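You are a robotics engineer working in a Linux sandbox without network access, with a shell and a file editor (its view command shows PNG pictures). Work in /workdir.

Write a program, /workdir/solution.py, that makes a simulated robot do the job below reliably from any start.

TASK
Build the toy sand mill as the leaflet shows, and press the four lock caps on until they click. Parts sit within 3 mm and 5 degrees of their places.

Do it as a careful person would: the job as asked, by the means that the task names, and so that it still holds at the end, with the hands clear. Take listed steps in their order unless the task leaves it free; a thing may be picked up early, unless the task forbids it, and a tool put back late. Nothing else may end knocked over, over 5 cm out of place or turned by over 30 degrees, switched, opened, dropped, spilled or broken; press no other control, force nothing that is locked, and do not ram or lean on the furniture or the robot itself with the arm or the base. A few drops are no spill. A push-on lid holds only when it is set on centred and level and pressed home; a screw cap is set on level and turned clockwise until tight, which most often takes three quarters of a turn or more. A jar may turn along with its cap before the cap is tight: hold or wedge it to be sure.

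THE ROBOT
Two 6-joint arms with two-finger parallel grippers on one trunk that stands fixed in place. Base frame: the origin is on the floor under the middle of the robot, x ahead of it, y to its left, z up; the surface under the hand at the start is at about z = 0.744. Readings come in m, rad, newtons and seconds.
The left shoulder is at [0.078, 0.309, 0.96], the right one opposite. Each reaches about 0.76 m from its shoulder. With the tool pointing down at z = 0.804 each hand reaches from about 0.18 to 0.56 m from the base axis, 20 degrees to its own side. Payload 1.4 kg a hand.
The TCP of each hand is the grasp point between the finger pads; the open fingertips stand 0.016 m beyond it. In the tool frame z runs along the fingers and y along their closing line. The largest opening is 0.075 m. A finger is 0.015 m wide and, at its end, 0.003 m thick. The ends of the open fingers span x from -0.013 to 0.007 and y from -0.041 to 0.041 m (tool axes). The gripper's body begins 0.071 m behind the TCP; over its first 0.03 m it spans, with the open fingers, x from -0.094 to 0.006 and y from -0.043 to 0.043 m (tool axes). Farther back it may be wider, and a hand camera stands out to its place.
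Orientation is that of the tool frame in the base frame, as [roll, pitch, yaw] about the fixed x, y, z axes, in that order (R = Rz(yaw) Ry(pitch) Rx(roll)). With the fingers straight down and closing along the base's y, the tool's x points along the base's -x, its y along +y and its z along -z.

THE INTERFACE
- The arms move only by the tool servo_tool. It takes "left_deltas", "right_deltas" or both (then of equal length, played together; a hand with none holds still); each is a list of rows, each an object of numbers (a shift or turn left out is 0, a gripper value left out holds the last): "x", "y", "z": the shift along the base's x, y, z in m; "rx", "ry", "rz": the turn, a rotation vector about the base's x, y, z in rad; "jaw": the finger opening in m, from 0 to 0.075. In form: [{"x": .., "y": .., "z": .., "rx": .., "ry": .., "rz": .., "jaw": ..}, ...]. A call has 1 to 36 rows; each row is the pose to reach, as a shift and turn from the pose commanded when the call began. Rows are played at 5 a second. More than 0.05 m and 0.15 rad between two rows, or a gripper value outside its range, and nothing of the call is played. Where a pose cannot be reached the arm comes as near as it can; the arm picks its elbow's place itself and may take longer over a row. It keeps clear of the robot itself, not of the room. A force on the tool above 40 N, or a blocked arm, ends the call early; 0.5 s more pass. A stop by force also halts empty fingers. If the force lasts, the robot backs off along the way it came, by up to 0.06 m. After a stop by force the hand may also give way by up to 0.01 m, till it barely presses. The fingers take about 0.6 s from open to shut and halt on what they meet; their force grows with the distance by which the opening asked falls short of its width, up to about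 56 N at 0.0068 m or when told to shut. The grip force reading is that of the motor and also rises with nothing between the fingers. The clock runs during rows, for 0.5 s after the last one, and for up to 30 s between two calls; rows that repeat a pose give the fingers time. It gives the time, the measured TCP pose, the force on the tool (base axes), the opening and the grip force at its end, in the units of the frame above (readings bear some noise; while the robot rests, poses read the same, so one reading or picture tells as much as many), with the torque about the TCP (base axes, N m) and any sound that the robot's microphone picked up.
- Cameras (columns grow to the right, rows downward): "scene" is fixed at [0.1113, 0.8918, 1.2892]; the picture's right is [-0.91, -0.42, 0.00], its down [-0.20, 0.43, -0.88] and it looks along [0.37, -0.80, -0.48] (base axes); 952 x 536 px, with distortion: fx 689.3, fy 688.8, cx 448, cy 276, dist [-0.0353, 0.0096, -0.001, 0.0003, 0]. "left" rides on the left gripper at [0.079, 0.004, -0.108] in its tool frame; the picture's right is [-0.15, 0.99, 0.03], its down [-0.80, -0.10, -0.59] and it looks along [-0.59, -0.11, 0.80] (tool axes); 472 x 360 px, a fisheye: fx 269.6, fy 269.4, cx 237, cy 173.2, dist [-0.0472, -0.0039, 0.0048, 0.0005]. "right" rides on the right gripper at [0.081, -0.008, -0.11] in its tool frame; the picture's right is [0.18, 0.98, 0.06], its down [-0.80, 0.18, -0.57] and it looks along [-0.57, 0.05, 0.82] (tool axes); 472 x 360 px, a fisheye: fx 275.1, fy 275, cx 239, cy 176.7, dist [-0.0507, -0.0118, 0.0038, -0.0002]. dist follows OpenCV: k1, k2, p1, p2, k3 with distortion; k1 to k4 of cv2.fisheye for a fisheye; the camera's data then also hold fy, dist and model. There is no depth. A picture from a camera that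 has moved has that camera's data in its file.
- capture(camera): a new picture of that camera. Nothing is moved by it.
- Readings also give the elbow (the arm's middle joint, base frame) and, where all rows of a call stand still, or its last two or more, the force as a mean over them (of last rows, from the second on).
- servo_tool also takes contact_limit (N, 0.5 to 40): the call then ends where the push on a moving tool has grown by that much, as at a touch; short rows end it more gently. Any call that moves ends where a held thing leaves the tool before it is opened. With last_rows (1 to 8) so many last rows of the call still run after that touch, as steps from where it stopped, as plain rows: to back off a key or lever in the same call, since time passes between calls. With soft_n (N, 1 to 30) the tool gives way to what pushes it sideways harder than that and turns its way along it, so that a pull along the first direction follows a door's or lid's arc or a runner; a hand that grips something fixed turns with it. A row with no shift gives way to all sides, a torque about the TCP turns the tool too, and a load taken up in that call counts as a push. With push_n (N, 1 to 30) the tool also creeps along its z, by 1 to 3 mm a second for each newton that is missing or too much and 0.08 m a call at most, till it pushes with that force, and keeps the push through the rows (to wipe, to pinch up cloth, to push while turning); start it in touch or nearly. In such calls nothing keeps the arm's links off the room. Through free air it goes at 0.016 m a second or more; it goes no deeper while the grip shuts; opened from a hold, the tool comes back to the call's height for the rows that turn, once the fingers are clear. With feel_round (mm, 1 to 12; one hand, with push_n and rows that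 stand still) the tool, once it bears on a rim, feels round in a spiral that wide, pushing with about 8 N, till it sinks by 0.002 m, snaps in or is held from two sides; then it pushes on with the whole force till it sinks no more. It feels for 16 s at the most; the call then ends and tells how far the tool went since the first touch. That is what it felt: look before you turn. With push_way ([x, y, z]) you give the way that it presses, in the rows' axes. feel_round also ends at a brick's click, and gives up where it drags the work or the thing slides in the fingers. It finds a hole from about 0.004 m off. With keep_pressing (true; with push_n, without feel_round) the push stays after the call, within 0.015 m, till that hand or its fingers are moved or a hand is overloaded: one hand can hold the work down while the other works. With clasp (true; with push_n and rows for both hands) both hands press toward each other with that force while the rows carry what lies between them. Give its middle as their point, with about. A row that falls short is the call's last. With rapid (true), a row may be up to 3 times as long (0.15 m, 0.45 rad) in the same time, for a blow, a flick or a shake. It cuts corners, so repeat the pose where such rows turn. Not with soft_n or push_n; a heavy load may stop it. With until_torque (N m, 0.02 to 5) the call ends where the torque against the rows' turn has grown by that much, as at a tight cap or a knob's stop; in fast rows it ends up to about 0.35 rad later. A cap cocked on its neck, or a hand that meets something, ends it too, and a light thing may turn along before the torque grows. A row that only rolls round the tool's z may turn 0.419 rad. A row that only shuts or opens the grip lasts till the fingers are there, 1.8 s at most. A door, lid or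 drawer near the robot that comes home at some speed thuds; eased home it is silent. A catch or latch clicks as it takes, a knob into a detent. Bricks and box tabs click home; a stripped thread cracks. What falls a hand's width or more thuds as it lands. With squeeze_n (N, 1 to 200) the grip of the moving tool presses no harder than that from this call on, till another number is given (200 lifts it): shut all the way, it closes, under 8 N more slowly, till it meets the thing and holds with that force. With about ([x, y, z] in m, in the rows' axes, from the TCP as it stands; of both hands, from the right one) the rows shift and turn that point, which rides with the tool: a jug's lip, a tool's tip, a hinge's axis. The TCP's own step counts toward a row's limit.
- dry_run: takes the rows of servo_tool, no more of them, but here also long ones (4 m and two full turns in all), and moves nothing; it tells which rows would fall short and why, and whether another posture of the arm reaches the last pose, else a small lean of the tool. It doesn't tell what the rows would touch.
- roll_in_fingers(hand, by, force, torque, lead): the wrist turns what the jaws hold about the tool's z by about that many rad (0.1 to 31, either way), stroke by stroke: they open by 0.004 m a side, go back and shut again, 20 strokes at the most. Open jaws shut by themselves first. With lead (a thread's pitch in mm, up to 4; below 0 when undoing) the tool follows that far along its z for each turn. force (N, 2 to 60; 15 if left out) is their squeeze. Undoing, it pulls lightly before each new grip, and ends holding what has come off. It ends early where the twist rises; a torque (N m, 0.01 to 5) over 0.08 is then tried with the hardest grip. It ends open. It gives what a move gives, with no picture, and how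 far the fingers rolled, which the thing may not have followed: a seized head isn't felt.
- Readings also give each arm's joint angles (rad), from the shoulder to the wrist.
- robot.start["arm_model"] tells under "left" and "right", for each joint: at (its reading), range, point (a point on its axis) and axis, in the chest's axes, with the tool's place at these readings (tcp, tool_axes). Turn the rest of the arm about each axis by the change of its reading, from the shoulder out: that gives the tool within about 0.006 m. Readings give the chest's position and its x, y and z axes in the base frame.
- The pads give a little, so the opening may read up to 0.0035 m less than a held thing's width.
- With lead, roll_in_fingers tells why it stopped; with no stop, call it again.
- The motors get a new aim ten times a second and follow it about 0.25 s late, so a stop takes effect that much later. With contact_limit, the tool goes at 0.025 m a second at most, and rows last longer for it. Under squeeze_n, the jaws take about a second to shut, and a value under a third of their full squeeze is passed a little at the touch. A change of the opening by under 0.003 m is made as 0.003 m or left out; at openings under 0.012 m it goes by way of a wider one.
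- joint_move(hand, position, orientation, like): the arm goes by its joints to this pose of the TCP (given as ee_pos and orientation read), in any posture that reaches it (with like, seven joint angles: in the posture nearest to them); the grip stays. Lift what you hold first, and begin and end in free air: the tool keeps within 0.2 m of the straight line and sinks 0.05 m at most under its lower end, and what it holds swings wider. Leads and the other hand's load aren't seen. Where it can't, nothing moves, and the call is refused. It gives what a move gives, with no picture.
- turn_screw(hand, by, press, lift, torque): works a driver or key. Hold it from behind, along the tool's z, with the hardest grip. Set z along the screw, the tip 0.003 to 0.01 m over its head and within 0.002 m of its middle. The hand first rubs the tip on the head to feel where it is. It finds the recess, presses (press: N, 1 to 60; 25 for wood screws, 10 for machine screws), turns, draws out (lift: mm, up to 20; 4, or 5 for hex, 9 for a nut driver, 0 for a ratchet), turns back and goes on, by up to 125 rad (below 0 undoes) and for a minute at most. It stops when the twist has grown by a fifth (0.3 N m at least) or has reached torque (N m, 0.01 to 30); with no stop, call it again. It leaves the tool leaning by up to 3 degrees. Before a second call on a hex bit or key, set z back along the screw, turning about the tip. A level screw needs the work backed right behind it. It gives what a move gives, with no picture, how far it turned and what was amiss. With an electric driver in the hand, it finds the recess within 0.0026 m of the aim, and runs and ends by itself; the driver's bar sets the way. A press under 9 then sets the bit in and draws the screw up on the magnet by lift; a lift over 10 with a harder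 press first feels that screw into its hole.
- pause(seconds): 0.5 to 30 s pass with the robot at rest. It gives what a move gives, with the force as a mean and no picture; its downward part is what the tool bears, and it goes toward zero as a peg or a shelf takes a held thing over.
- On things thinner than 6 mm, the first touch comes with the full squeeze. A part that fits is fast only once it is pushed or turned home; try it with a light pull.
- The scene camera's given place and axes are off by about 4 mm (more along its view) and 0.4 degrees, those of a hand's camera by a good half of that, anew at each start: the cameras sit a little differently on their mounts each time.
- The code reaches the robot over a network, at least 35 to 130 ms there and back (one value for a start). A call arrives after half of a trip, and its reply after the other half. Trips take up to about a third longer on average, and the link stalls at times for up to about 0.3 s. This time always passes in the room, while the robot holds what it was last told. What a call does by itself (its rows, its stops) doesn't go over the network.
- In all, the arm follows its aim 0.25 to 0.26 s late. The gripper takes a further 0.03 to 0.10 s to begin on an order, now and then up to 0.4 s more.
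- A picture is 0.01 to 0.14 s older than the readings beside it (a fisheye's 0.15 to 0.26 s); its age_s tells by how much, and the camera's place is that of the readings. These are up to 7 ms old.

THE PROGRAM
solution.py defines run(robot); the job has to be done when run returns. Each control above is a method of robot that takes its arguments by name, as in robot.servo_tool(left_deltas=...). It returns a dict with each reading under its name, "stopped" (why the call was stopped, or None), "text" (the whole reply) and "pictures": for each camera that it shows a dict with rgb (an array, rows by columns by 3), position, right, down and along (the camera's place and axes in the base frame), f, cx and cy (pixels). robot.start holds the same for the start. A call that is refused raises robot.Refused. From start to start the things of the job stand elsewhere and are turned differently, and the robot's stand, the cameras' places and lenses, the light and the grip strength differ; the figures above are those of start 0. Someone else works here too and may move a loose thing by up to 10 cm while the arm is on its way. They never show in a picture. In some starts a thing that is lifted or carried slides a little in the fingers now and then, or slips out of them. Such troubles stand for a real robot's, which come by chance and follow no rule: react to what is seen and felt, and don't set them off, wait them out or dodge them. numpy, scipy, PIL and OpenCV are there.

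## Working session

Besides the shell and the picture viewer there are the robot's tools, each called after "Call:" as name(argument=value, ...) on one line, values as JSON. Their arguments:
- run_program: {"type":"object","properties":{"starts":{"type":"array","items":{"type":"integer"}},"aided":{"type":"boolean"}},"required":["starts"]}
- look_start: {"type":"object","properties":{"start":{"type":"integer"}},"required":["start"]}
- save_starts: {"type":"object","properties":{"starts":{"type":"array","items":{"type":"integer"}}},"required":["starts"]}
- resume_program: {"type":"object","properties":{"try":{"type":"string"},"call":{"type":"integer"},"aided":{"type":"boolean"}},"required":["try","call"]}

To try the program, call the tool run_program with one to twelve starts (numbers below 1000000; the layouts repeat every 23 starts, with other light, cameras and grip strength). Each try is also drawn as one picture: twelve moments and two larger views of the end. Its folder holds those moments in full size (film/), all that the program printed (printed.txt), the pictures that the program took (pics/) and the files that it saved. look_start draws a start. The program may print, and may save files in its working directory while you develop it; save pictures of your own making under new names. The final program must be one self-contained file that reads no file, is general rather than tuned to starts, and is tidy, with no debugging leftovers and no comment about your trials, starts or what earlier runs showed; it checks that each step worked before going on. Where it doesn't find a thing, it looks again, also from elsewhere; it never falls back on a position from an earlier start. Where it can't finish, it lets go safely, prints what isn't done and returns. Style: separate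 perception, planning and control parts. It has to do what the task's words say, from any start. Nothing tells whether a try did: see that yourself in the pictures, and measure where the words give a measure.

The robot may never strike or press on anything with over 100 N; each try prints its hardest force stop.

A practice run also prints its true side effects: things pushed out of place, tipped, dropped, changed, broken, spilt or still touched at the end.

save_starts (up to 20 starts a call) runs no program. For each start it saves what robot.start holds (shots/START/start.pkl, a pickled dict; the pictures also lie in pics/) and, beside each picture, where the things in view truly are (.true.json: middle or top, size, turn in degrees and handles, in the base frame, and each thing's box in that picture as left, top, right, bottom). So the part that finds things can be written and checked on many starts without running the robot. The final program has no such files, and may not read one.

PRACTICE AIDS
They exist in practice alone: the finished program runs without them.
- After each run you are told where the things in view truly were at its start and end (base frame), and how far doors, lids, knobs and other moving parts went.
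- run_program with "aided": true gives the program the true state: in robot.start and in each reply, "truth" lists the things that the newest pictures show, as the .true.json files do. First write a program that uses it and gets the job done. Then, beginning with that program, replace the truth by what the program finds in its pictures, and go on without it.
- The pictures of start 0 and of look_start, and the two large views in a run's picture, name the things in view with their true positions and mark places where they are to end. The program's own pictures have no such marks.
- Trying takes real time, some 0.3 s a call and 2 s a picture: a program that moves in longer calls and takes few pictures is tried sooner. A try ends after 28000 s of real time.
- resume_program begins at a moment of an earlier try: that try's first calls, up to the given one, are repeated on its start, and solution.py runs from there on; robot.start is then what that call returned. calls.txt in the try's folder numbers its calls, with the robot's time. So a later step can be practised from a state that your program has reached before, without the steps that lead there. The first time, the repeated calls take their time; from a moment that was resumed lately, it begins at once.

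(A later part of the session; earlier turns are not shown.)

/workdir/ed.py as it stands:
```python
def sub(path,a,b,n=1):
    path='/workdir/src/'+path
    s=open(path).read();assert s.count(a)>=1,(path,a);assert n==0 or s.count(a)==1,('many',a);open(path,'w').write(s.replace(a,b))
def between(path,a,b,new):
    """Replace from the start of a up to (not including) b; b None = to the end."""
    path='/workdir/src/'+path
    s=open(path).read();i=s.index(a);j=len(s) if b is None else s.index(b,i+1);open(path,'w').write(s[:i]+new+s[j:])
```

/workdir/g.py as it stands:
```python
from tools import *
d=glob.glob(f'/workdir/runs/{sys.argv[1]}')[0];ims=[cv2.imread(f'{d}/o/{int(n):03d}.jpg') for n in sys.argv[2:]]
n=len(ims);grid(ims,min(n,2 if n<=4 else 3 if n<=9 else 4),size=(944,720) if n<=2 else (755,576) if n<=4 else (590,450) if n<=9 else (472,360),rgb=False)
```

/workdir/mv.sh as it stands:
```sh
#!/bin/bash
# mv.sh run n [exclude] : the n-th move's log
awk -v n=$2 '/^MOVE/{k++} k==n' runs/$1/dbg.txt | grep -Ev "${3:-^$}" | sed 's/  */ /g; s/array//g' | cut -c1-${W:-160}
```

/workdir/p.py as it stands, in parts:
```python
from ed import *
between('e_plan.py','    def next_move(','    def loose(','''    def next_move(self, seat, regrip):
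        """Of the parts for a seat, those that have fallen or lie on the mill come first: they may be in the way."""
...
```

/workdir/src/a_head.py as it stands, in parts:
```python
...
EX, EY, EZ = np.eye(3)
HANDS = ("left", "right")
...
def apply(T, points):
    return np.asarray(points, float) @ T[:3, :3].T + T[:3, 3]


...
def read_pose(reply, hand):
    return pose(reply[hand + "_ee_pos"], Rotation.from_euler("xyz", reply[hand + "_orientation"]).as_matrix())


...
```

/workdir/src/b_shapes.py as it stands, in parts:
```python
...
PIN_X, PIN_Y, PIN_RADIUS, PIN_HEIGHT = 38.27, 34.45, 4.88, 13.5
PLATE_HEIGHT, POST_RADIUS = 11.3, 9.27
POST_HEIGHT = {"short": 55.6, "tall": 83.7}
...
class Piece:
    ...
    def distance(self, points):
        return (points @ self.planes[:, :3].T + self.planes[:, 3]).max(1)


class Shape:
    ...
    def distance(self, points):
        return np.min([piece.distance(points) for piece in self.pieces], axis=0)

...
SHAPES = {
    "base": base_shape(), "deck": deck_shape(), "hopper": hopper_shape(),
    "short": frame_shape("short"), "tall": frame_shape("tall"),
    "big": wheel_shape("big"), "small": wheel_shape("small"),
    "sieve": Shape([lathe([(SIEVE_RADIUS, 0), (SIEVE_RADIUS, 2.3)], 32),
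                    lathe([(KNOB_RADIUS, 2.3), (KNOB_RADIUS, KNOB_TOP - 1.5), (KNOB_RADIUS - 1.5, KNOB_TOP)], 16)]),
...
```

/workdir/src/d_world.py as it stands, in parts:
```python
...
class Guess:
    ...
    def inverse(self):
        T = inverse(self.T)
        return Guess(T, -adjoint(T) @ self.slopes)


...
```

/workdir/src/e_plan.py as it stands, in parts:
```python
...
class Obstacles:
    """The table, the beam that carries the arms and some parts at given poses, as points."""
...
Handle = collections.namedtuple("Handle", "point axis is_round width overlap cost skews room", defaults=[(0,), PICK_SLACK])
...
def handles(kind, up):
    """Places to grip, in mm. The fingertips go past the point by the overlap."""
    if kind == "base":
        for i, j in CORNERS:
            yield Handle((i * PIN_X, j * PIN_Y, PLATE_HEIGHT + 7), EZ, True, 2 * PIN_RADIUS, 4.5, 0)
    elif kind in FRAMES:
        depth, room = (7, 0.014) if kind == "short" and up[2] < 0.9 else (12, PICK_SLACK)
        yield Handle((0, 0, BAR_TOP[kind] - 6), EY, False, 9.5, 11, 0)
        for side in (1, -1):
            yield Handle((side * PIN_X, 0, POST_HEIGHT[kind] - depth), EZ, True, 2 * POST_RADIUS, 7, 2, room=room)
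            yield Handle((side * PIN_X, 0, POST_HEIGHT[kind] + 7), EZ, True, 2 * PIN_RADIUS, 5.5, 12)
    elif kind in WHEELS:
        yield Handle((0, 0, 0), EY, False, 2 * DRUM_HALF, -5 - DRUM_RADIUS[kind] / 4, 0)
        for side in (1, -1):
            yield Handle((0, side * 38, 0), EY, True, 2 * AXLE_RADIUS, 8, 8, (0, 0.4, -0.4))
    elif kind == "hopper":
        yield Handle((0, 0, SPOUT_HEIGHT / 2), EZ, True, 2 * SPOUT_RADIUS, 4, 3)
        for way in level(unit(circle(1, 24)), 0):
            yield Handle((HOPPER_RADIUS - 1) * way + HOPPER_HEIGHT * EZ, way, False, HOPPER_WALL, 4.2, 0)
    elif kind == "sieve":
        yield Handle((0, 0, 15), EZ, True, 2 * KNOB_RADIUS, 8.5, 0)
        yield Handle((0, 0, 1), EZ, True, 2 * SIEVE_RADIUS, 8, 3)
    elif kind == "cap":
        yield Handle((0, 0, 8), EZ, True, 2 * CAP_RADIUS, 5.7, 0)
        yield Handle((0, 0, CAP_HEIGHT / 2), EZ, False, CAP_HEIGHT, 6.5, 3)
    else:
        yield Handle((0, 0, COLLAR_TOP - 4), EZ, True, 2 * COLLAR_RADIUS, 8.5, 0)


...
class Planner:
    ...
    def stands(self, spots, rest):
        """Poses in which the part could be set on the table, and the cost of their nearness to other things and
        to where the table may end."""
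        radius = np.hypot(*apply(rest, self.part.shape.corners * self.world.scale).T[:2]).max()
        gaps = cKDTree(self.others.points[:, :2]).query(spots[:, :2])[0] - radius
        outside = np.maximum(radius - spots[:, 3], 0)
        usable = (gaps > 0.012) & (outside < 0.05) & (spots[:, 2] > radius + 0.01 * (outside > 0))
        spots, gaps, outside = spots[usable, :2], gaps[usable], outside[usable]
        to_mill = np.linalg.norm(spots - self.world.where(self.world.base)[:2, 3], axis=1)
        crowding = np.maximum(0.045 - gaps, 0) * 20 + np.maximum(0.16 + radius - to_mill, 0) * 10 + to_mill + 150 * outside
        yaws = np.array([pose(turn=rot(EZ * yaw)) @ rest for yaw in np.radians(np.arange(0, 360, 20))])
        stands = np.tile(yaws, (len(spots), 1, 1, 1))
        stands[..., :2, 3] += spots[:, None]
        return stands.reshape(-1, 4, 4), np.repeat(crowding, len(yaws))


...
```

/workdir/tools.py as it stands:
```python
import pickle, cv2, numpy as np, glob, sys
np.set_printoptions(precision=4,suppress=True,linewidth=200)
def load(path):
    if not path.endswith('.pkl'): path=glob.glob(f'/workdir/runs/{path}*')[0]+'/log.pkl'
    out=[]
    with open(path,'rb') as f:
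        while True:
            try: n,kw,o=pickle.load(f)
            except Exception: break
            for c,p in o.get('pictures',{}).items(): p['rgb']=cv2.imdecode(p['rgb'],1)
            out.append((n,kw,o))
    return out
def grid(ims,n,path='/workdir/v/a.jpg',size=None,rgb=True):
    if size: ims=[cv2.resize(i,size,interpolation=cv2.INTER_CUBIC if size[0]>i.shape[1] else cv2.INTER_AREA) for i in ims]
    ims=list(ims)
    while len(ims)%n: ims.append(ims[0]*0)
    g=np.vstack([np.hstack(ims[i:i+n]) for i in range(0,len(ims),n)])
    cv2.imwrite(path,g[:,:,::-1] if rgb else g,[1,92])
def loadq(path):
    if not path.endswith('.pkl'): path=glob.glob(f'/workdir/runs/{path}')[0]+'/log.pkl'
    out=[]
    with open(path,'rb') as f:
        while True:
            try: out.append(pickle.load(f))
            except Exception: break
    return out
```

View /workdir/v/a.jpg

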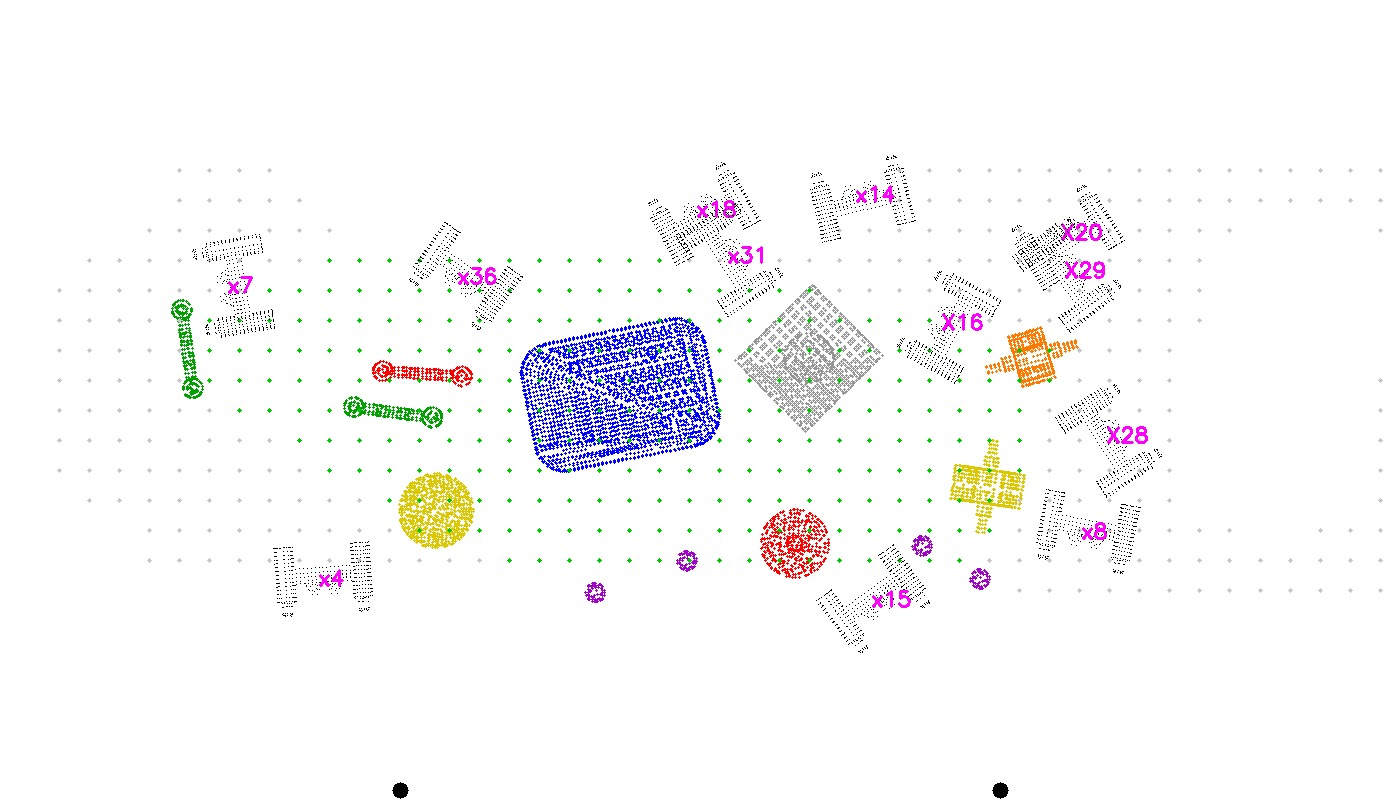

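```bash
cd /workdir && grep -n "def frame" -A16 src/b_shapes.py; python3 - <<'E'
from ed import *
sub('e_plan.py','''            yield Handle((side * PIN_X, 0, POST_HEIGHT[kind] + 7), EZ, True, 2 * PIN_RADIUS, 5.5, 12)
''','''            yield Handle((side * PIN_X, 0, POST_HEIGHT[kind] + 7), EZ, True, 2 * PIN_RADIUS, 5.5, 12)
            if up[2] < 0.9:
                yield Handle((side * PIN_X, 0, depth + 3), EZ, True, 2 * POST_RADIUS, 7, 4, room=room)
''')
sub('e_plan.py','''(outside < 0.05) & (spots[:, 2] > radius + 0.01 * (outside > 0))''','''(outside < 0.1) & (spots[:, 2] > radius + 0.3 * outside)''')
E
python3 t70.py | head -n -1 | sed 's/np.float64//g; s/np.True_/T/g; s/False/F/g'; (timeout 500 python3 t66.py 016_start3 1 short:90 > o1 &); timeout 500 python3 t66.py 016_start9 1 short:90; cat o1
```

```text
133:def frame_shape(kind):
134-    top, bar = POST_HEIGHT[kind], BAR_TOP[kind]
135-    horn = [(4.65, 0), (4.65, 7.2), (7.2, 11.8), (12.6, 11.8), (18.9, 0)]
136-    pieces = [box((-31, 31), (-4.75, 4.75), (bar - 14.9, bar))]
137-    for side in (1, -1):
138-        pieces += [lathe([(POST_RADIUS, 0), (POST_RADIUS, top - 1.6), (POST_RADIUS - 1.6, top)], 20, side * PIN_X),
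139-                   pin(side * PIN_X, 0, top),
140-                   np.array([(side * x, y, bar + z) for y in (-4.75, 4.75) for x, z in horn])]
141-    return Shape(pieces)
142-
143-
144-def wheel_shape(kind):
145-    rollers = [(DRUM_RADIUS[kind], DRUM_HALF, 28), (6.55, 28.25, 14), (AXLE_RADIUS, 44.75, 12)]
146-    paddle = box((-PADDLE_RADIUS[kind], PADDLE_RADIUS[kind]), (-DRUM_HALF, DRUM_HALF), (-1.4, 1.4))
147-    return Shape([lathe([(r, -half), (r, half)], count)[:, [0, 2, 1]] for r, half, count in rollers]
148-                 + [paddle @ rot(EY * math.radians(22.5 + 45 * k)).T for k in range(4)])
149-
short:90 58s r. r. rr. r. r. r. x rr. r. rr. rr. rr. rr. rr. r. r. r. rr. rr. rr. r. rr. rr. rr.
short:90 42s r. r. r. rr. rr. r. r. rr. r. r. rr. rr. rr. r. rr. rr. rr. r. rr. r. r. rr. rr. rr.
```

```bash
cd /workdir && for n in 17 18 20 23; do W=190 ./mv.sh 018_start3 $n 'zzz' | head -n 14; done; cat src/f_control.py
```

```text
MOVE cap left tilt 20 width 19 fit cost 1.1 [287.7 149.6 749.8] -> [480.5 122. 908.8] call 485 wall 1023 cpu 122
 pic 198 left cap 35/1.00
 !! 488 ["left hand out of reach, approached as far as the arm can: row 6 (row 6: the arm would meet the robot's body; short by 0.004 m and 0.0 rad)"]
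 pic 199 left cap 40/1.00
 seen [ 2.2 -1.4 -18.4 -5.3 -9.7 -0.6]
SETBACK the fingers don't get to the lock cap
MOVE cap left tilt 20 width 19 fit cost 1.2 [287.7 149.6 749.8] -> [480.5 121.9 908.7] call 490 wall 1032 cpu 123
 pic 200 left cap 33/1.00
 pic 201 left cap 40/0.98
 seen [ 1.2 -0.5 -15.5 -2.9 -8.2 -3.7]
SETBACK the fingers don't get to the lock cap
MOVE cap left tilt 20 width 19 fit cost 1.8 [287.7 149.8 749.7] -> [480.8 122.7 908.1] call 501 wall 1051 cpu 125
 pic 204 left cap 33/1.00
 pic 205 left cap 40/1.00
 seen [ 4.4 -2.9 -14.6 -3.8 -9.8 -2.2]
SETBACK the fingers don't get to the lock cap
MOVE hopper left tilt 20 width 2 fit cost 0.1 [339.1 256.8 750.5] -> [453.2 77.7 910.1] call 629 wall 1346 cpu 135
 pic 248 left hopper 124/0.86
 pic 249 left hopper 120/0.88
 seen [ 3. -0.7 -7.5 -2.7 4.8 1.7]
 settle [-3.6 -0.3 -8.6 1. 30.2 -6.5]
 settle [ 1.2 -0.2 -7.1 1.5 11. 7.6]
 settle [ 1. -0. -6.1 1.7 9.1 2.8]
 settle [-1.4 0.1 -6.6 1.3 18. 3.3]
 gap 0.0 of 2.0
SETBACK the fingers missed the sand hopper
 looking for hopper [339.2 256.6 777.2] 0.13
 pic 250 left hopper 83/1.00
 pic 251 scene hopper 45/0.98
 pic 252 left hopper 98/0.87


# ======================================================================================
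# Control: moving soft, sticky arms
# ======================================================================================

class Setback(Exception):
    """Something didn't go as planned."""


class Arm:
    """Moves one arm. Each joint's command leads it by the lag that its friction causes, which is learnt."""

    STIFFNESS = np.array([80.0, 80.0, 80.0, 10.0, 10.0, 10.0])
    LAG_PER_TORQUE = np.array([0, 2.1, 2.1, 5, 5, 0]) * 0.001
    SCATTER = np.array([2, 2.4, 3.2, 3.1, 3.1, 2.7]) * 0.001

    def __init__(self, rig, hand):
        self.rig, self.hand, self.model = rig, hand, rig.world.arms[hand]
        self.kin, start = self.model.kin, rig.robot.start
        self.commanded, self.joints = read_pose(start, hand), self.kin.joints(start)
        self.friction, self.bias, self.lessons = np.array([8, 6, 8, 13, 14, 14]) * 0.001, np.zeros(6), np.zeros(6)
        self.way, self.stuck, self.gripping = np.zeros(6), np.zeros(6), False
        self.read(start)

    def read(self, reply):
        """Take in a reply. A stop of either arm leaves both commanded to where they are."""
        if reply.get("stopped"):
            self.commanded = read_pose(reply, self.hand)
        joints = self.kin.joints(reply)
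        travel = joints - self.joints
        self.way = np.clip(self.way + np.sign(travel) * np.maximum(np.abs(travel) - 0.001, 0) / 0.002, -1, 1)
        self.joints, self.gap = joints, reply[self.hand + "_finger_gap"]
        self.force = np.array(reply.get(self.hand + "_mean force") or reply[self.hand + "_force"])
        return Posture(joints, self.way, self.gap, self.gripping)

    @property
    def tool(self):
        return self.model.tool(self.joints, self.way).T

    def lead(self, q, way):
        return self.bias + way * (self.friction + self.LAG_PER_TORQUE * np.abs(self.model.weight_torques(q)))

    def play(self, aims, jaw=None, **options):
        """Command these joint angles in turn."""
        poses, last = [self.commanded], self.kin.inverse(self.commanded)
        for aim in np.clip(aims, self.kin.LOW, self.kin.HIGH):
            step = difference(self.kin.forward(aim), poses[-1])
            count = int(max(np.linalg.norm(step[:3]) / 0.044, np.linalg.norm(step[3:]) / 0.135)) + 1
            poses += [self.kin.forward(q) for q in np.linspace(last, aim, count + 1)[1:]]
            last = aim
        for first in range(1, len(poses), 36):
            batch = poses[first:first + 36]
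            rows = [dict(zip(("x", "y", "z", "rx", "ry", "rz"), difference(T, self.commanded).tolist())) for T in batch]
            if jaw is not None and not self.gripping:
                rows = [dict(row, jaw=float(min(jaw, WIDEST))) for row in rows]
            reply = self.rig.robot.servo_tool(**{self.hand + "_deltas": rows}, **options)
            self.commanded = batch[-1]
            clicked = self.rig.read(reply)
            if reply["stopped"] and not clicked:
                raise Setback(reply["stopped"])

    def follow(self, path, jaw=None, free=True):
        """Take the joints along these angles. A move through free air teaches the friction."""
        aims, way, turned_at, last = [], np.zeros(6), self.joints, self.joints
        for q in path:
            new_way = np.where(np.abs(q - last) > 1e-5, np.sign(q - last), way)
            turned_at, way = np.where(new_way != way, last, turned_at), new_way
            aims += [last + 0.8 * self.lead(last, way)] * (not aims) + [q + self.lead(q, way)]
            last = q
        begin = self.joints
        self.play(aims[:-1] + [aims[-1] + self.stuck * (self.stuck * way > 0)] * 2, jaw)
        still = free * (np.abs(last - begin) > 0.001) * (np.abs(self.joints - begin) < 0.4 * np.abs(last - begin))
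        self.stuck = still * way * np.clip(self.stuck * way + 0.6 * self.SCATTER, 0.6 * self.SCATTER, 0.008)
        taught = free * (np.abs(last - turned_at) > 0.012)
        self.lessons += taught
        lesson = taught * np.clip(last - self.joints, -0.01, 0.01) * np.maximum(1 / (self.lessons + 3), 0.1)
        self.bias, self.friction = self.bias + lesson, self.friction + 0.7 * lesson * way

    def travel_to(self, q, jaw=None):
        """Go to these joint angles over everything, and ease in at the end."""
        path = [self.joints] + route(self.rig.world, self.hand, q, max(self.gap, jaw or 0))
        first = [path[0] + share * (path[1] - path[0]) for share in (0.15, 0.45)] * (len(path) > 2)
        self.follow(first + path[1:-1] + [q + share * (path[-2] - q) for share in (0.45, 0.15, 0)], jaw)

    def travel(self, T, jaw=None):
        self.travel_to(self.model.joints_for(T), jaw)

    def bearing(self, q, force, focus):
        """How far the commands have to lead the joints for a point on the tool to press down with this force."""
        return -force * self.kin.jacobian(self.model.corrected(q, self.way)[0], focus)[2] / self.STIFFNESS

    def yielding(self, focus):
        """How far a point on the tool gives way for each newton that pushes it up."""
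        return -self.kin.jacobian(self.joints, focus)[:3] @ self.bearing(self.joints, 1.0, focus)

    def glide(self, T, pace=0.008, free=True, force=0.0):
        """Go straight and slowly to a near pose; with a force, the fingertips press down on the way."""
        start, step = self.tool, difference(T, self.tool)
        count = int(max(np.linalg.norm(step[:3]) / pace, np.linalg.norm(step[3:]) / 0.04)) + 2
        path = [self.model.joints_for(moved(start, step * share)) for share in np.linspace(0, 1, count + 1)]
        end = self.model.joints_for(T, np.sign(path[-1] - path[-2]))
        blend = np.linspace(self.joints - path[0], end - path[-1], count + 1)
        self.follow([q + self.bearing(q, force, TIP_LENGTH * MM * EZ) for q in (path + blend)[1:]], free=free)

    def miss(self, T, focus):
        """Shift of a point on the tool, and turn, that are still needed to reach a pose."""
        return difference(T @ pose(focus), self.tool @ pose(focus))

    def nudge(self, T, focus, weights, free=True):
        """A small, exact move. Every joint that moves adds scatter, so only the joints that pay are used."""
        error, best = self.miss(T, focus), (np.inf, None)
        J = self.kin.jacobian(self.joints, focus) * weights[:, None]
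        noise = (J ** 2).sum(0) * self.SCATTER ** 2
        for used in map(np.array, itertools.product((0, 1), repeat=6)):
            solve = np.linalg.solve((J * used).T @ (J * used) + 1e-5 * np.eye(6), (J * used).T)
            rest = J @ solve @ (error * weights) - error * weights
            if used.any():
                best = min(best, (rest @ rest + noise @ used, solve), key=lambda b: b[0])
        start, q = self.kin.forward(self.joints) @ pose(focus), self.joints
        for _ in range(3):
            q = q + best[1] @ (difference(moved(start, error), self.kin.forward(q) @ pose(focus)) * weights)
        if self.kin.slack(q) < 0.03 or np.abs(q - self.joints).max() > 0.3:
            q = self.model.joints_for(T)
        self.follow(np.linspace(self.joints, q, int(np.linalg.norm(error[:3]) / 0.004) + 3)[1:], free=free)

    def settle(self, T, focus, weights, tolerance, free=True):
        """Nudge until the weighted miss is within the tolerance."""
        for _ in range(4):
            if np.linalg.norm(self.miss(T, focus) * weights) < tolerance:
                break
            self.nudge(T, focus, weights, free)
            dbg("     settle", self.miss(T, focus) * 1000)  # dev

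    def press(self, force, focus, sink):
        """Press down through a point on the tool, and ease off. The force is plumb once that has sunk this far."""
        q = self.kin.inverse(shifted(self.kin.forward(self.joints), -sink * EZ))
        twists = np.outer([0.25, 0.5, 0.75, 1, 1, 1, 1, 0.6, 0.3, 0.1], self.bearing(q, force, focus))
        self.play([q + twist + self.lead(q, 0.7 * np.tanh(twist / 0.01)) for twist in twists])

    def grip(self):
        self.play([self.joints + self.bias] * 5, 0.0)
        self.gripping = True

    def open(self, opening):
        self.gripping = False
        self.play([self.joints + self.bias] * 3, opening)


class Rig:
    """The robot's arms and cameras, tied to the world model."""

    def __init__(self, robot):
        self.robot, self.world, self.clicks = robot, World(robot.start), 0
        self.arms = {hand: Arm(self, hand) for hand in HANDS}
        self.read(robot.start)
        self.first_pictures = [Picture(hand, robot.start["pictures"][hand], self.world.postures) for hand in HANDS]

    def read(self, reply):
        """Take in a reply. Tells whether something clicked home."""
        self.world.advance({hand: arm.read(reply) for hand, arm in self.arms.items()})
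        clicked = any(sound in str(reply.get("heard")) for sound in ("click", "snap"))
        self.clicks += clicked
        return clicked

    def snap(self, camera):
        return Picture(camera, self.robot.capture(camera=camera)["pictures"][camera], self.world.postures)
```

```bash
cd /workdir && python3 g.py 018_start3 199 201 205 248 249 250; grep -h "!!" runs/01[4-8]*/dbg.txt | grep -o "would meet[^;]*;\|joint[^;]*;" | sort | uniq -c; grep  "robot's body" runs/01[4-8]*/dbg.txt | cut -c1-200; awk '/^MOVE/{k++} k>=17 && k<=21' runs/018_start3/dbg.txt | grep "^MOVE" | cut -c1-150
```

```text
      1 would meet the robot's body;
runs/018_start3/dbg.txt:      !! 488 ["left hand out of reach, approached as far as the arm can: row 6 (row 6: the arm would meet the robot's body; short by 0.004 m and 0.0 rad)"]
MOVE cap left tilt 20 width 19 fit cost 1.1 [287.7 149.6 749.8] -> [480.5 122.  908.8] call 485 wall 1023 cpu 122
MOVE cap left tilt 20 width 19 fit cost 1.2 [287.7 149.6 749.8] -> [480.5 121.9 908.7] call 490 wall 1032 cpu 123
MOVE cap left tilt 20 width 19 fit cost 1.2 [287.7 149.7 749.7] -> [480.4 121.9 908.7] call 496 wall 1043 cpu 124
MOVE cap left tilt 20 width 19 fit cost 1.8 [287.7 149.8 749.7] -> [480.8 122.7 908.1] call 501 wall 1051 cpu 125
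MOVE cap left tilt 38 width 19 fit cost 2.2 [ 272.5 -278.8  749.6] -> [480.9 122.8 908.1] call 506 wall 1060 cpu 126
```

View /workdir/v/a.jpg

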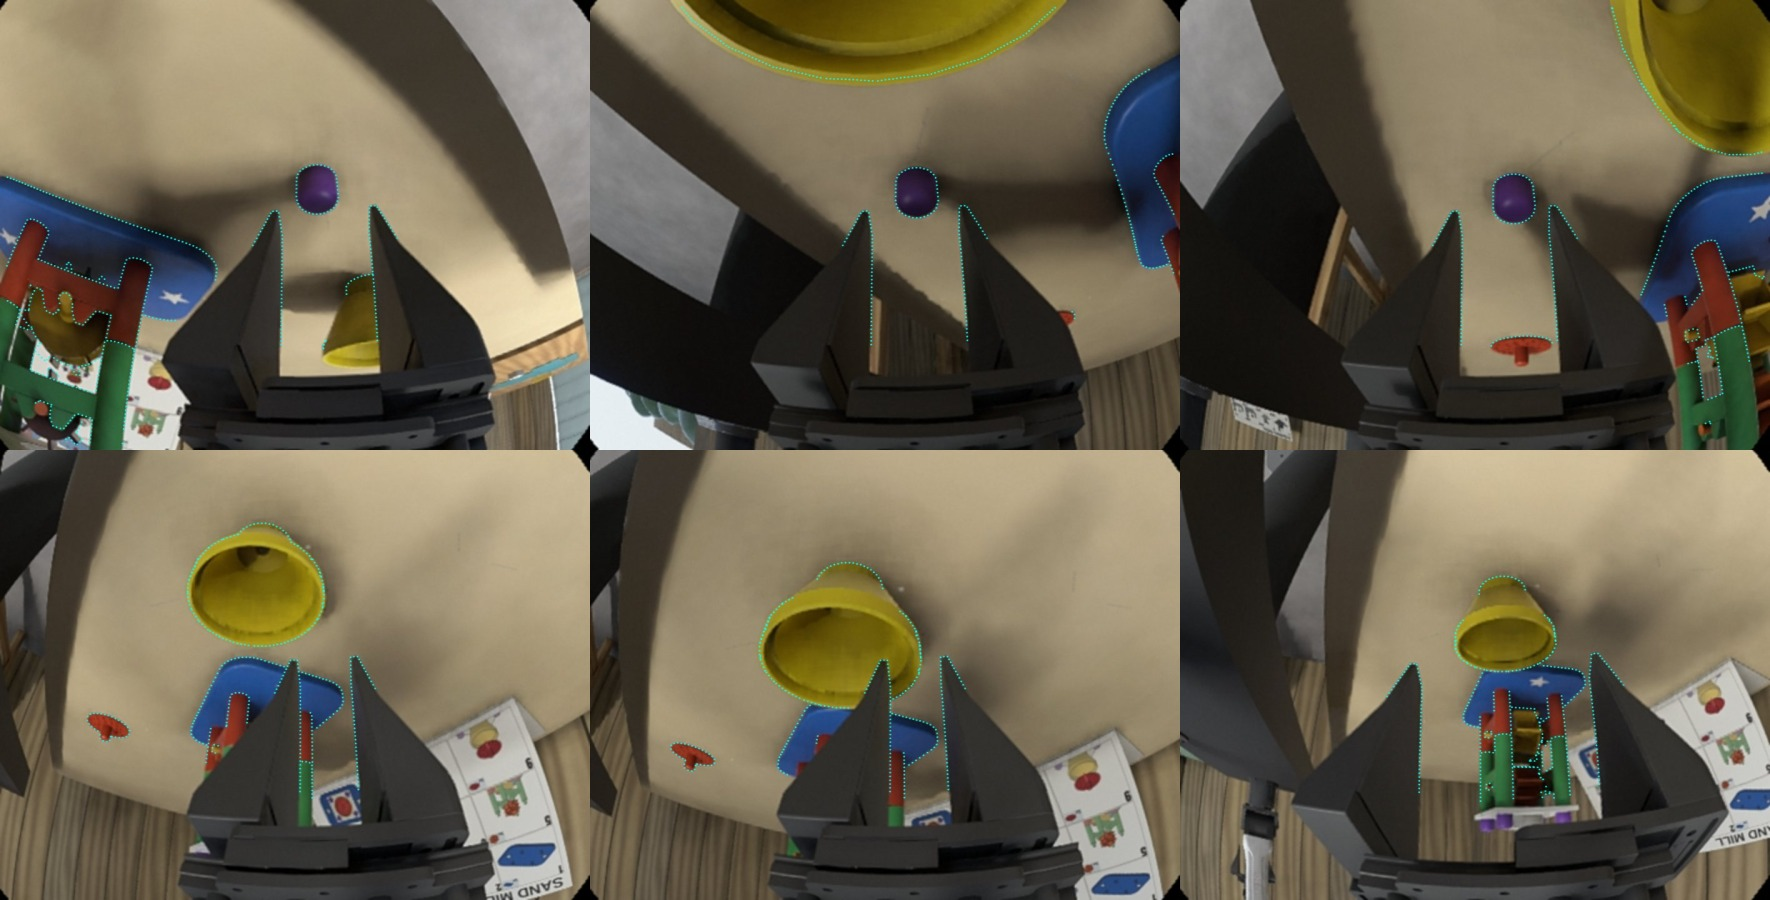

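```bash
cd /workdir && sed -n '/^class Kinematics/,$p' src/a_head.py | head -n 40; cat > t71.py <<'E'
from lib import *
np.set_printoptions(precision=3,suppress=True,linewidth=200)
L=loadq(f'runs/{sys.argv[1]}/log.pkl')
for n in map(int,sys.argv[2:]):
    name,kw,o=L[n]
    if name=='capture': continue
    h='left' if 'left_deltas' in kw else 'right'
    print(n,len(kw[h+'_deltas']),np.array([kw[h+'_deltas'][-1][k] for k in 'xyz']),o[h+'_ee_pos'],o[h+'_joint angles'],o[h+'_force'],[l for l in o['text'].split('\n') if 'reach' in l or 'short' in l])
E
python3 t71.py 018_start3 486 488 490 491 493 495 630 632 634 635 636 637 638 639
```

```text
class Kinematics:
    """Closed-form model of one arm. Joints: yaw, shoulder, elbow, wrist pitch, wrist swing, roll."""

    OFFSET, UPPER, FORE, FORE_BEND, WRIST = 0.02, 0.264, 0.2523, -0.24, 0.0743
    TCP = np.array([0.044, 0.0, 0.166])
    LOW = np.array([-1.9, -1.0, 0.36, -1.535, -1.535, -2.059])
    HIGH = np.array([1.9, 2.059, 2.9, 1.535, 1.535, 2.059])

    def __init__(self, hand, start):
        self.hand = hand
        axis_point = start["arm_model"][hand]["point"][0]
        self.origin = np.array([axis_point[0], axis_point[1], round(start["chest position"][2], 3)])

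    def joints(self, reply):
        """The joint angles that fit both the joint readings and the finer reading of the tool's pose."""
        q, s = reply[self.hand + "_joint angles"], -1 if self.hand == "left" else 1
        q = np.array([s * q[0], q[1], q[3], q[4], s * (q[5] - math.pi / 2), s * q[6]])
        weights = np.array([12, 12, 12, 2, 2, 2])
        J, error = self.jacobian(q) * weights[:, None], difference(read_pose(reply, self.hand), self.forward(q))
        return q + np.linalg.solve(J.T @ J + np.eye(6), J.T @ (error * weights))

    def chain(self, q):
        """Tool pose, and a point on and the direction of each joint's axis."""
        yaw = rot(EZ * q[0])
        out, side = yaw[:, 0], yaw[:, 1]
        along = lambda angle: out * math.sin(angle) + EZ * math.cos(angle)
        shoulder = self.origin + self.OFFSET * out
        elbow = shoulder + self.UPPER * along(q[1])
        wrist = elbow + self.FORE * along(q[1] + q[2] + self.FORE_BEND)
        pitch = q[1] + q[2] + q[3]
        centre = wrist + self.WRIST * along(pitch)
        pitched = yaw @ rot(EY * pitch)
        tool = pitched @ rot(EX * q[4]) @ rot(EZ * q[5])
        points = np.array([self.origin, shoulder, elbow, wrist, centre, centre])
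        axes = np.array([EZ, side, side, side, pitched[:, 0], tool[:, 2]])
        return pose(centre + tool @ self.TCP, tool), points, axes

    def forward(self, q):
        return self.chain(q)[0]

486 30 [-0.223  0.101 -0.161] [0.2774, 0.1327, 0.8134] [0.723, 0.178, 0.0, 2.328, 0.572, 1.936, 1.531] [1.0, 0.0, 1.2] []
488 9 [-0.005 -0.004 -0.044] [0.2778, 0.1312, 0.7868] [0.724, 0.262, 0.0, 2.363, 0.452, 1.932, 1.52] [0.9, 0.8, 1.9] ["left hand out of reach, approached as far as the arm can: row 6 (row 6: the arm would meet the robot's body; short by 0.004 m and 0.0 rad)"]
490 9 [ 0.015 -0.     0.075] [0.2807, 0.1332, 0.8454] [0.714, 0.11, 0.0, 2.253, 0.719, 1.936, 1.513] [-0.2, -0.7, -2.2] []
491 36 [-0.003  0.006 -0.011] [0.2824, 0.1394, 0.8484] [0.578, 0.08, 0.0, 2.271, 0.71, 1.239, -1.494] [0.5, -1.0, 1.7] []
630 36 [-0.308 -0.628  0.104] [0.1038, -0.5363, 1.0619] [-1.384, -0.162, 0.0, 1.632, 1.388, 1.599, 0.079] [1.2, -1.5, 2.0] []
632 35 [ 0.34  -0.192 -0.194] [0.3613, 0.2812, 0.8681] [0.049, 0.031, 0.0, 2.257, 0.52, 1.365, -0.764] [0.9, 0.3, 1.7] []
634 10 [-0.002  0.005 -0.043] [0.3601, 0.2822, 0.825] [0.049, 0.131, 0.0, 2.349, 0.333, 1.37, -0.77] [-0.3, 0.3, 2.6] []
636 6 [ 0.013 -0.002  0.006] [0.3663, 0.2819, 0.8264] [0.047, 0.131, 0.0, 2.349, 0.307, 1.368, -0.759] [-0.1, 0.8, 0.9] []
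637 6 [-0.009 -0.001 -0.002] [0.3607, 0.2822, 0.8243] [0.044, 0.134, 0.0, 2.349, 0.33, 1.361, -0.777] [-1.0, -0.3, -0.1] []
638 5 [0.007 0.001 0.   ] [0.3618, 0.2819, 0.8234] [0.044, 0.138, 0.0, 2.349, 0.323, 1.363, -0.768] [-1.2, 0.1, 0.4] []
639 5 [ 0.002  0.    -0.001] [0.3641, 0.2817, 0.824] [0.045, 0.138, 0.0, 2.349, 0.314, 1.363, -0.768] [-1.2, 0.2, 0.1] []
```

```bash
cd /workdir && cat > t72.py <<'E'
from lib import *
np.set_printoptions(precision=3,suppress=True,linewidth=200)
A=[]
for d in sorted(glob.glob('runs/01[3-68]*')):
    L=loadq(d+'/log.pkl')
    if not A: print(L[0][2]['arm_model']['left']['range'])
    for h in HANDS:
        Q=np.array([o[h+'_joint angles'] for n,kw,o in L if h+'_deltas' in kw]);A.append(Q)
        if Q[:,3].max()>2.28: print(d[5:],h,np.sort(Q[:,3])[-6:],Q[Q[:,3].argmax()])
A=np.vstack(A);print(A.min(0),A.max(0))
E
python3 t72.py
```

```text
[[-2.58309, 3.01942], [-1.53589, 2.05949], [0.0, 0.0], [0.03491, 3.05433], [-1.53589, 1.53589], [0.03491, 3.10669], [-2.05949, 2.05949]]
013_start23 left [2.344 2.349 2.349 2.349 2.349 2.349] [-0.333  0.171  0.     2.349  0.265  1.358 -0.536]
013_start24 right [2.293 2.293 2.325 2.325 2.325 2.325] [0.136 0.407 0.    2.325 0.218 1.861 0.855]
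013_start25 left [2.405 2.442 2.484 2.485 2.485 2.485] [ 0.323  0.248  0.     2.485 -0.169  1.625  0.14 ]
013_start31 left [2.34  2.361 2.424 2.426 2.426 2.426] [0.093 0.185 0.    2.426 0.478 1.897 1.6  ]
013_start31 right [2.365 2.365 2.426 2.443 2.471 2.473] [ 0.168  0.318  0.     2.473  0.129  0.714 -1.33 ]
013_start40 right [2.124 2.29  2.314 2.34  2.34  2.34 ] [-0.363  0.414  0.     2.34  -0.026  1.075 -0.827]
013_start63 right [2.288 2.302 2.302 2.304 2.304 2.304] [-0.009  0.426  0.     2.304  0.056  2.164  0.955]
014_start23 left [2.295 2.339 2.34  2.353 2.353 2.353] [-0.049  0.171  0.     2.353  0.257  1.705  0.501]
014_start27 left [2.423 2.45  2.496 2.498 2.498 2.498] [ 0.241  0.168  0.     2.498  0.318  1.567 -0.122]
014_start28 left [2.271 2.272 2.272 2.276 2.279 2.281] [-0.379  0.298  0.     2.281  0.328  1.114 -1.166]
014_start28 right [2.379 2.379 2.381 2.386 2.388 2.388] [-0.239  0.229  0.     2.388  0.326  1.307 -0.86 ]
014_start30 left [2.45  2.494 2.532 2.578 2.578 2.578] [ 0.258  0.106  0.     2.578  0.307  1.491 -0.745]
014_start34 right [2.161 2.285 2.285 2.288 2.29  2.29 ] [ 0.459  0.613  0.     2.29  -0.972  2.204  0.332]
014_start44 left [2.262 2.299 2.346 2.346 2.346 2.346] [0.187 0.229 0.    2.346 0.485 1.902 1.335]
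014_start44 right [1.854 2.241 2.267 2.3   2.3   2.3  ] [-0.031  0.387  0.     2.3    0.178  1.777  0.67 ]
014_start57 right [2.384 2.412 2.412 2.412 2.412 2.412] [0.407 0.351 0.    2.412 0.227 1.84  1.323]
015_start28 left [2.271 2.299 2.351 2.351 2.351 2.351] [-0.297  0.222  0.     2.351  0.229  1.431 -0.578]
015_start28 right [1.878 2.311 2.342 2.388 2.388 2.388] [ 0.079  0.225  0.     2.388  0.293  1.374 -0.546]
015_start34 right [2.332 2.332 2.354 2.377 2.379 2.379] [0.408 0.372 0.    2.379 0.297 1.857 1.51 ]
015_start51 left [2.281 2.327 2.327 2.328 2.328 2.328] [0.063 0.264 0.    2.328 0.264 2.058 0.993]
015_start51 right [2.318 2.339 2.389 2.389 2.389 2.389] [ 0.089  0.232  0.     2.389  0.283  1.384 -0.534]
015_start54 left [2.36  2.36  2.386 2.435 2.436 2.436] [0.082 0.176 0.    2.436 0.459 1.89  1.564]
015_start54 right [2.363 2.363 2.363 2.363 2.363 2.363] [-0.145  0.459  0.     2.363 -0.367  1.379 -0.216]
015_start57 right [2.374 2.375 2.388 2.414 2.416 2.416] [0.403 0.347 0.    2.416 0.225 1.845 1.326]
015_start80 right [2.332 2.344 2.375 2.377 2.377 2.377] [ 0.272  0.372  0.     2.377  0.298  1.169 -1.361]
016_start3 left [2.52  2.548 2.581 2.581 2.581 2.581] [ 0.728  0.225  0.     2.581 -0.079  1.187 -0.873]
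016_start3 right [2.201 2.293 2.304 2.304 2.323 2.323] [ 0.464  0.545  0.     2.323 -0.471  1.614  0.126]
016_start4 left [2.313 2.412 2.45  2.498 2.498 2.498] [ 0.248  0.157  0.     2.498  0.323  1.562 -0.119]
016_start6 left [2.51  2.522 2.553 2.621 2.621 2.621] [-0.051 -0.045  0.     2.621  0.592  1.881  1.707]
016_start6 right [2.035 2.239 2.272 2.3   2.3   2.302] [-0.021  0.377  0.     2.302  0.307  2.084  1.241]
016_start7 left [2.449 2.496 2.522 2.574 2.574 2.574] [ 0.262  0.119  0.     2.574  0.305  1.492 -0.749]
016_start9 left [2.321 2.323 2.353 2.417 2.417 2.417] [ 0.269  0.075  0.     2.417  0.38   1.403 -0.473]
016_start9 right [2.365 2.368 2.368 2.375 2.375 2.375] [ 0.401  0.572  0.     2.375 -0.75   1.506 -0.086]
018_start0 left [2.339 2.34  2.34  2.344 2.344 2.346] [-0.339  0.178  0.     2.346  0.262  1.344 -0.543]
018_start1 right [2.295 2.295 2.295 2.321 2.321 2.323] [-0.094  0.436  0.     2.323 -0.054  1.332 -0.476]
018_start2 left [2.262 2.405 2.435 2.48  2.48  2.48 ] [ 0.314  0.241  0.     2.48  -0.148  1.618  0.143]
018_start2 right [2.075 2.171 2.3   2.423 2.423 2.527] [ 0.471 -0.112  0.     2.527  0.182  1.573  0.051]
018_start3 left [2.559 2.567 2.585 2.623 2.623 2.625] [ 0.742  0.202  0.     2.625 -0.164  1.255 -0.682]
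018_start4 left [2.475 2.475 2.475 2.491 2.491 2.491] [ 0.25   0.164  0.     2.491  0.323  1.564 -0.117]
018_start7 left [2.449 2.492 2.515 2.569 2.569 2.569] [ 0.264  0.122  0.     2.569  0.311  1.494 -0.747]
[-1.81  -0.372  0.     0.291 -1.077  0.712 -1.806] [1.353 1.567 0.    2.625 1.487 2.346 1.916]
```

```bash
cd /workdir && python3 - <<'E'
from lib import *
L=loadq('runs/018_start3/log.pkl')
print(L[488][2]['text'][:700]);print(L[488][2].keys(),L[488][2]['stopped']);print([round(r['z'],4) for r in L[488][1]['left_deltas']])
print(L[490][2]['text'][:200])
E
grep -h "!!" runs/01[0-68]*/dbg.txt | sed 's/[0-9.]\+/N/g' | sort | uniq -c | sort -rn | cut -c1-330; cat src/x_log.py
```

```text
time: 939.2
left_ee_pos: [0.2778, 0.1312, 0.7868]
left_orientation: [-3.093, 0.363, -2.325]
left_force: [0.9, 0.8, 1.9]
left_moment: [0.07, -0.05, 0.04]
left_finger_gap: 0.0383
left_grip_force: 0.0
left_joint angles: [0.724, 0.262, 0.0, 2.363, 0.452, 1.932, 1.52]
left_elbow: [0.1259, 0.242, 1.2149]
left hand out of reach, approached as far as the arm can: row 6 (row 6: the arm would meet the robot's body; short by 0.004 m and 0.0 rad)
right_ee_pos: [0.0214, -0.4789, 1.0497]
right_orientation: [3.138, 0.246, 1.338]
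right_force: [-0.6, -2.0, 1.8]
right_moment: [-0.03, 0.03, 0.01]
right_finger_gap: 0.0749
right_grip_force: 0.0
right_joint angles: [-1.787, -0.349, 0.0, 1.815, 1.429, 1.573, 0.016
dict_keys(['stopped', 'text', 'time', 'left_ee_pos', 'left_orientation', 'left_force', 'left_moment', 'left_finger_gap', 'left_grip_force', 'left_joint angles', 'left_elbow', 'left hand out of reach, approached as far as the arm can', 'right_ee_pos', 'right_orientation', 'right_force', 'right_moment', 'right_finger_gap', 'right_grip_force', 'right_joint angles', 'right_elbow', "left joints allow a turn about the tool's z of", 'chest position', 'chest axes', 'truth', 'pictures', 'wall']) None
[0.0014, -0.0063, -0.0126, -0.0188, -0.0251, -0.0313, -0.0376, -0.0439, -0.0439]
time: 941.9
left_ee_pos: [0.2807, 0.1332, 0.8454]
left_orientation: [-3.098, 0.367, -2.322]
left_force: [-0.2, -0.7, -2.2]
left_moment: [-0.04, -0.01, 0.03]
left_finger_gap: 0.0383
left_grip_force: 0.
    204       !! N ['heard: snap']
    201       !! N ['stops so far: N, the hardest at N N']
     26       !! N ['heard: thud']
      7       !! N ['the right forearm leant on something, up to N N']
      5       !! N ['stopped in row N (left hand): the held thing left the tool; the commanded pose is now the measured one']
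      3       !! N ['stopped in row N (right hand): the held thing left the tool; the commanded pose is now the measured one']
      2       !! N ['the left forearm leant on something, up to N N']
      2       !! N ['heard: thud', 'stopped in row N (left hand): the held thing left the tool; the commanded pose is now the measured one']
      2       !! N ['heard: snap', 'stops so far: N, the hardest at N N']
      1       !! N ['stops so far: N, the hardest at N N', 'stopped in row N (right hand): the force on the tool passed its limit at N N (the readings are from after the stop); the commanded pose is now the measured one']
      1       !! N ['heard: thud, thud, thud']
      1       !! N ['heard: thud, thud', 'stopped in row N (right hand): the held thing left the tool; the commanded pose is now the measured one']
      1       !! N ['heard: thud', 'stopped in row N (right hand): the held thing left the tool; the commanded pose is now the measured one']
      1       !! N ["left hand out of reach, approached as far as the arm can: row N (row N: the arm would meet the robot's body; short by N m and N rad)"]

import pickle, time, os, sys, threading, faulthandler
class Logged:
    """Development wrapper that records each call and kills a run that hangs."""
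    LIMIT = 3000
    def __init__(self, robot):
        self.r = robot; self.start = robot.start; self.Refused = robot.Refused
        self.f = open('log.pkl', 'wb'); self.n = 0; self.t0 = self.last = time.time()
        self.put('start', {}, robot.start)
        threading.Thread(target=self.dog, daemon=True).start()
    def dog(self):
        while time.time() - self.last < 300 and time.time() - self.t0 < self.LIMIT + 120: time.sleep(2)
        print('WATCHDOG', flush=True); faulthandler.dump_traceback(open('hang.txt', 'w')); os._exit(3)
    def put(self, name, kw, out):
        o = dict(out); o['pictures'] = {c: dict(p, rgb=cv2.imencode('.png', p['rgb'])[1]) for c, p in (out.get('pictures') or {}).items()}
        pickle.dump((name, kw, o), self.f); self.f.flush(); self.n += 1
    def __getattr__(self, name):
        fn = getattr(self.r, name)
        def call(**kw):
            if time.time() - self.t0 > self.LIMIT: raise SystemError('time limit of the dev run')
            t = time.time(); out = fn(**kw); out['wall'] = time.time() - t; self.last = time.time()
            self.put(name, kw, out); self.out = out
            odd = [l for l in out['text'].split('\n') if not l.startswith(('left_', 'right_', 'chest ', 'time:', 'left joints allow', 'right joints allow', 'taken', 'stops so far'))]
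            if odd and name != 'capture' and 'DBG' in globals(): dbg('      !!', self.n - 1, odd)
            return out
        return call
```

```bash
cd /workdir && grep "leant" runs/01[0-68]*/dbg.txt | cut -c1-150; cat > t73.py <<'E'
from lib import *
np.set_printoptions(precision=3,suppress=True,linewidth=200)
out=[]
for d in sorted(glob.glob('runs/01[4-68]*')):
    L=loadq(d+'/log.pkl');best={}
    for n,(name,kw,o) in enumerate(L):
        for h in HANDS:
            if h+'_deltas' in kw and o[h+'_ee_pos'][0]<.36 and o[h+'_ee_pos'][2]<.9:
                T=read_pose(o,h);P=apply(inverse(T),Obstacles.BEAM)
                for k in('palm','bracket'): best[k]=min(best.get(k,(9,)),(SHAPES[k].distance(P).min(),k,d[5:],n,h,o[h+'_ee_pos'],o[h+'_joint angles']))
                if d.endswith('018_start3') and n==488: print([(k,SHAPES[k].distance(P).min(),apply(T,SHAPES[k].corners)[apply(T,SHAPES[k].corners)[:,0].argmin()]) for k in('palm','bracket')])
    out+=best.values()
for x in sorted(out)[:14]: print('%.3f'%x[0],*x[1:])
E
python3 t73.py; grep -n '"palm"\|"bracket"\|"beam"\|"wrist"\|"link"' -A1 src/b_shapes.py
```

```text
runs/016_start3/dbg.txt:      !! 570 ['the left forearm leant on something, up to 6 N']
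runs/016_start3/dbg.txt:      !! 572 ['the left forearm leant on something, up to 6 N']
runs/016_start3/dbg.txt:      !! 578 ['the right forearm leant on something, up to 8 N']
runs/016_start3/dbg.txt:      !! 580 ['the right forearm leant on something, up to 8 N']
runs/016_start9/dbg.txt:      !! 530 ['the right forearm leant on something, up to 8 N']
runs/016_start9/dbg.txt:      !! 531 ['the right forearm leant on something, up to 8 N']
runs/016_start9/dbg.txt:      !! 532 ['the right forearm leant on something, up to 4 N']
runs/018_start3/dbg.txt:      !! 401 ['the right forearm leant on something, up to 6 N']
runs/018_start3/dbg.txt:      !! 403 ['the right forearm leant on something, up to 6 N']
[('palm', np.float64(0.04116719793241465), array([0.216, 0.139, 0.863])), ('bracket', np.float64(0.004734252358464003), array([0.16 , 0.048, 0.877]))]
0.005 bracket 018_start3 488 left [0.2778, 0.1312, 0.7868] [0.724, 0.262, 0.0, 2.363, 0.452, 1.932, 1.52]
0.007 bracket 016_start6 322 left [0.2829, -0.0727, 0.7757] [1.03, 0.581, 0.0, 2.009, -0.005, 1.604, 0.136]
0.008 bracket 018_start0 317 left [0.3341, 0.0403, 0.8148] [0.885, 0.335, 0.0, 2.218, 0.122, 2.058, 0.888]
0.008 bracket 014_start23 271 left [0.3327, 0.0398, 0.7694] [0.902, 0.504, 0.0, 2.178, 0.099, 2.117, 1.082]
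0.010 bracket 014_start27 70 left [0.28, 0.2488, 0.7842] [0.248, 0.176, 0.0, 2.498, 0.307, 1.566, -0.119]
0.011 bracket 018_start7 369 left [0.2811, 0.5, 0.7979] [-0.707, 0.209, 0.0, 2.4, 0.155, 1.627, 0.019]
0.011 bracket 014_start30 250 left [0.2939, 0.1535, 0.7677] [0.574, 0.358, 0.0, 2.339, 0.25, 1.625, 0.117]
0.011 bracket 018_start4 56 left [0.2811, 0.2477, 0.7854] [0.248, 0.175, 0.0, 2.491, 0.314, 1.56, -0.113]
0.012 bracket 016_start4 58 left [0.2801, 0.2482, 0.7859] [0.248, 0.168, 0.0, 2.498, 0.312, 1.564, -0.113]
0.014 palm 016_start3 618 right [0.2807, 0.0014, 0.81] [1.154, 0.831, 0.0, 1.45, 1.087, 1.84, -0.974]
0.015 bracket 016_start9 292 left [0.2976, -0.0198, 0.7624] [0.935, 0.545, 0.0, 2.129, -0.037, 1.604, 0.094]
0.018 bracket 016_start3 550 left [0.2758, -0.0083, 0.7679] [0.958, 0.663, 0.0, 1.815, 0.503, 1.587, 0.079]
0.019 palm 016_start6 224 left [0.2366, -0.0911, 0.7765] [1.124, 0.651, 0.0, 1.819, 0.288, 1.473, -0.148]
0.022 bracket 014_start28 264 left [0.3279, 0.111, 0.7855] [0.674, 0.377, 0.0, 2.217, 0.314, 1.894, 0.927]
184:    "palm": Shape(plain=[box((-94, 7), (-46, 46), (-86, -55)), lathe([(32, -86), (32, -200)], 10, -44)]),
185:    "bracket": Shape(plain=[box((-15, 75), (-12, 12), (-128, -114)), box((70, 100), (-22, 22), (-136, -105))]),
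186:    "link": Shape(plain=[lathe([(45, -30), (45, 290)], 8)]),
187:    "wrist": Shape(plain=[lathe([(48, -40), (48, 105)], 8)]),
188:    "beam": Shape(plain=[box((0, BEAM_FRONT + 6), (-BEAM_HALF, BEAM_HALF), (BEAM_FOOT, BEAM_TOP + 4))]),
189-}
```

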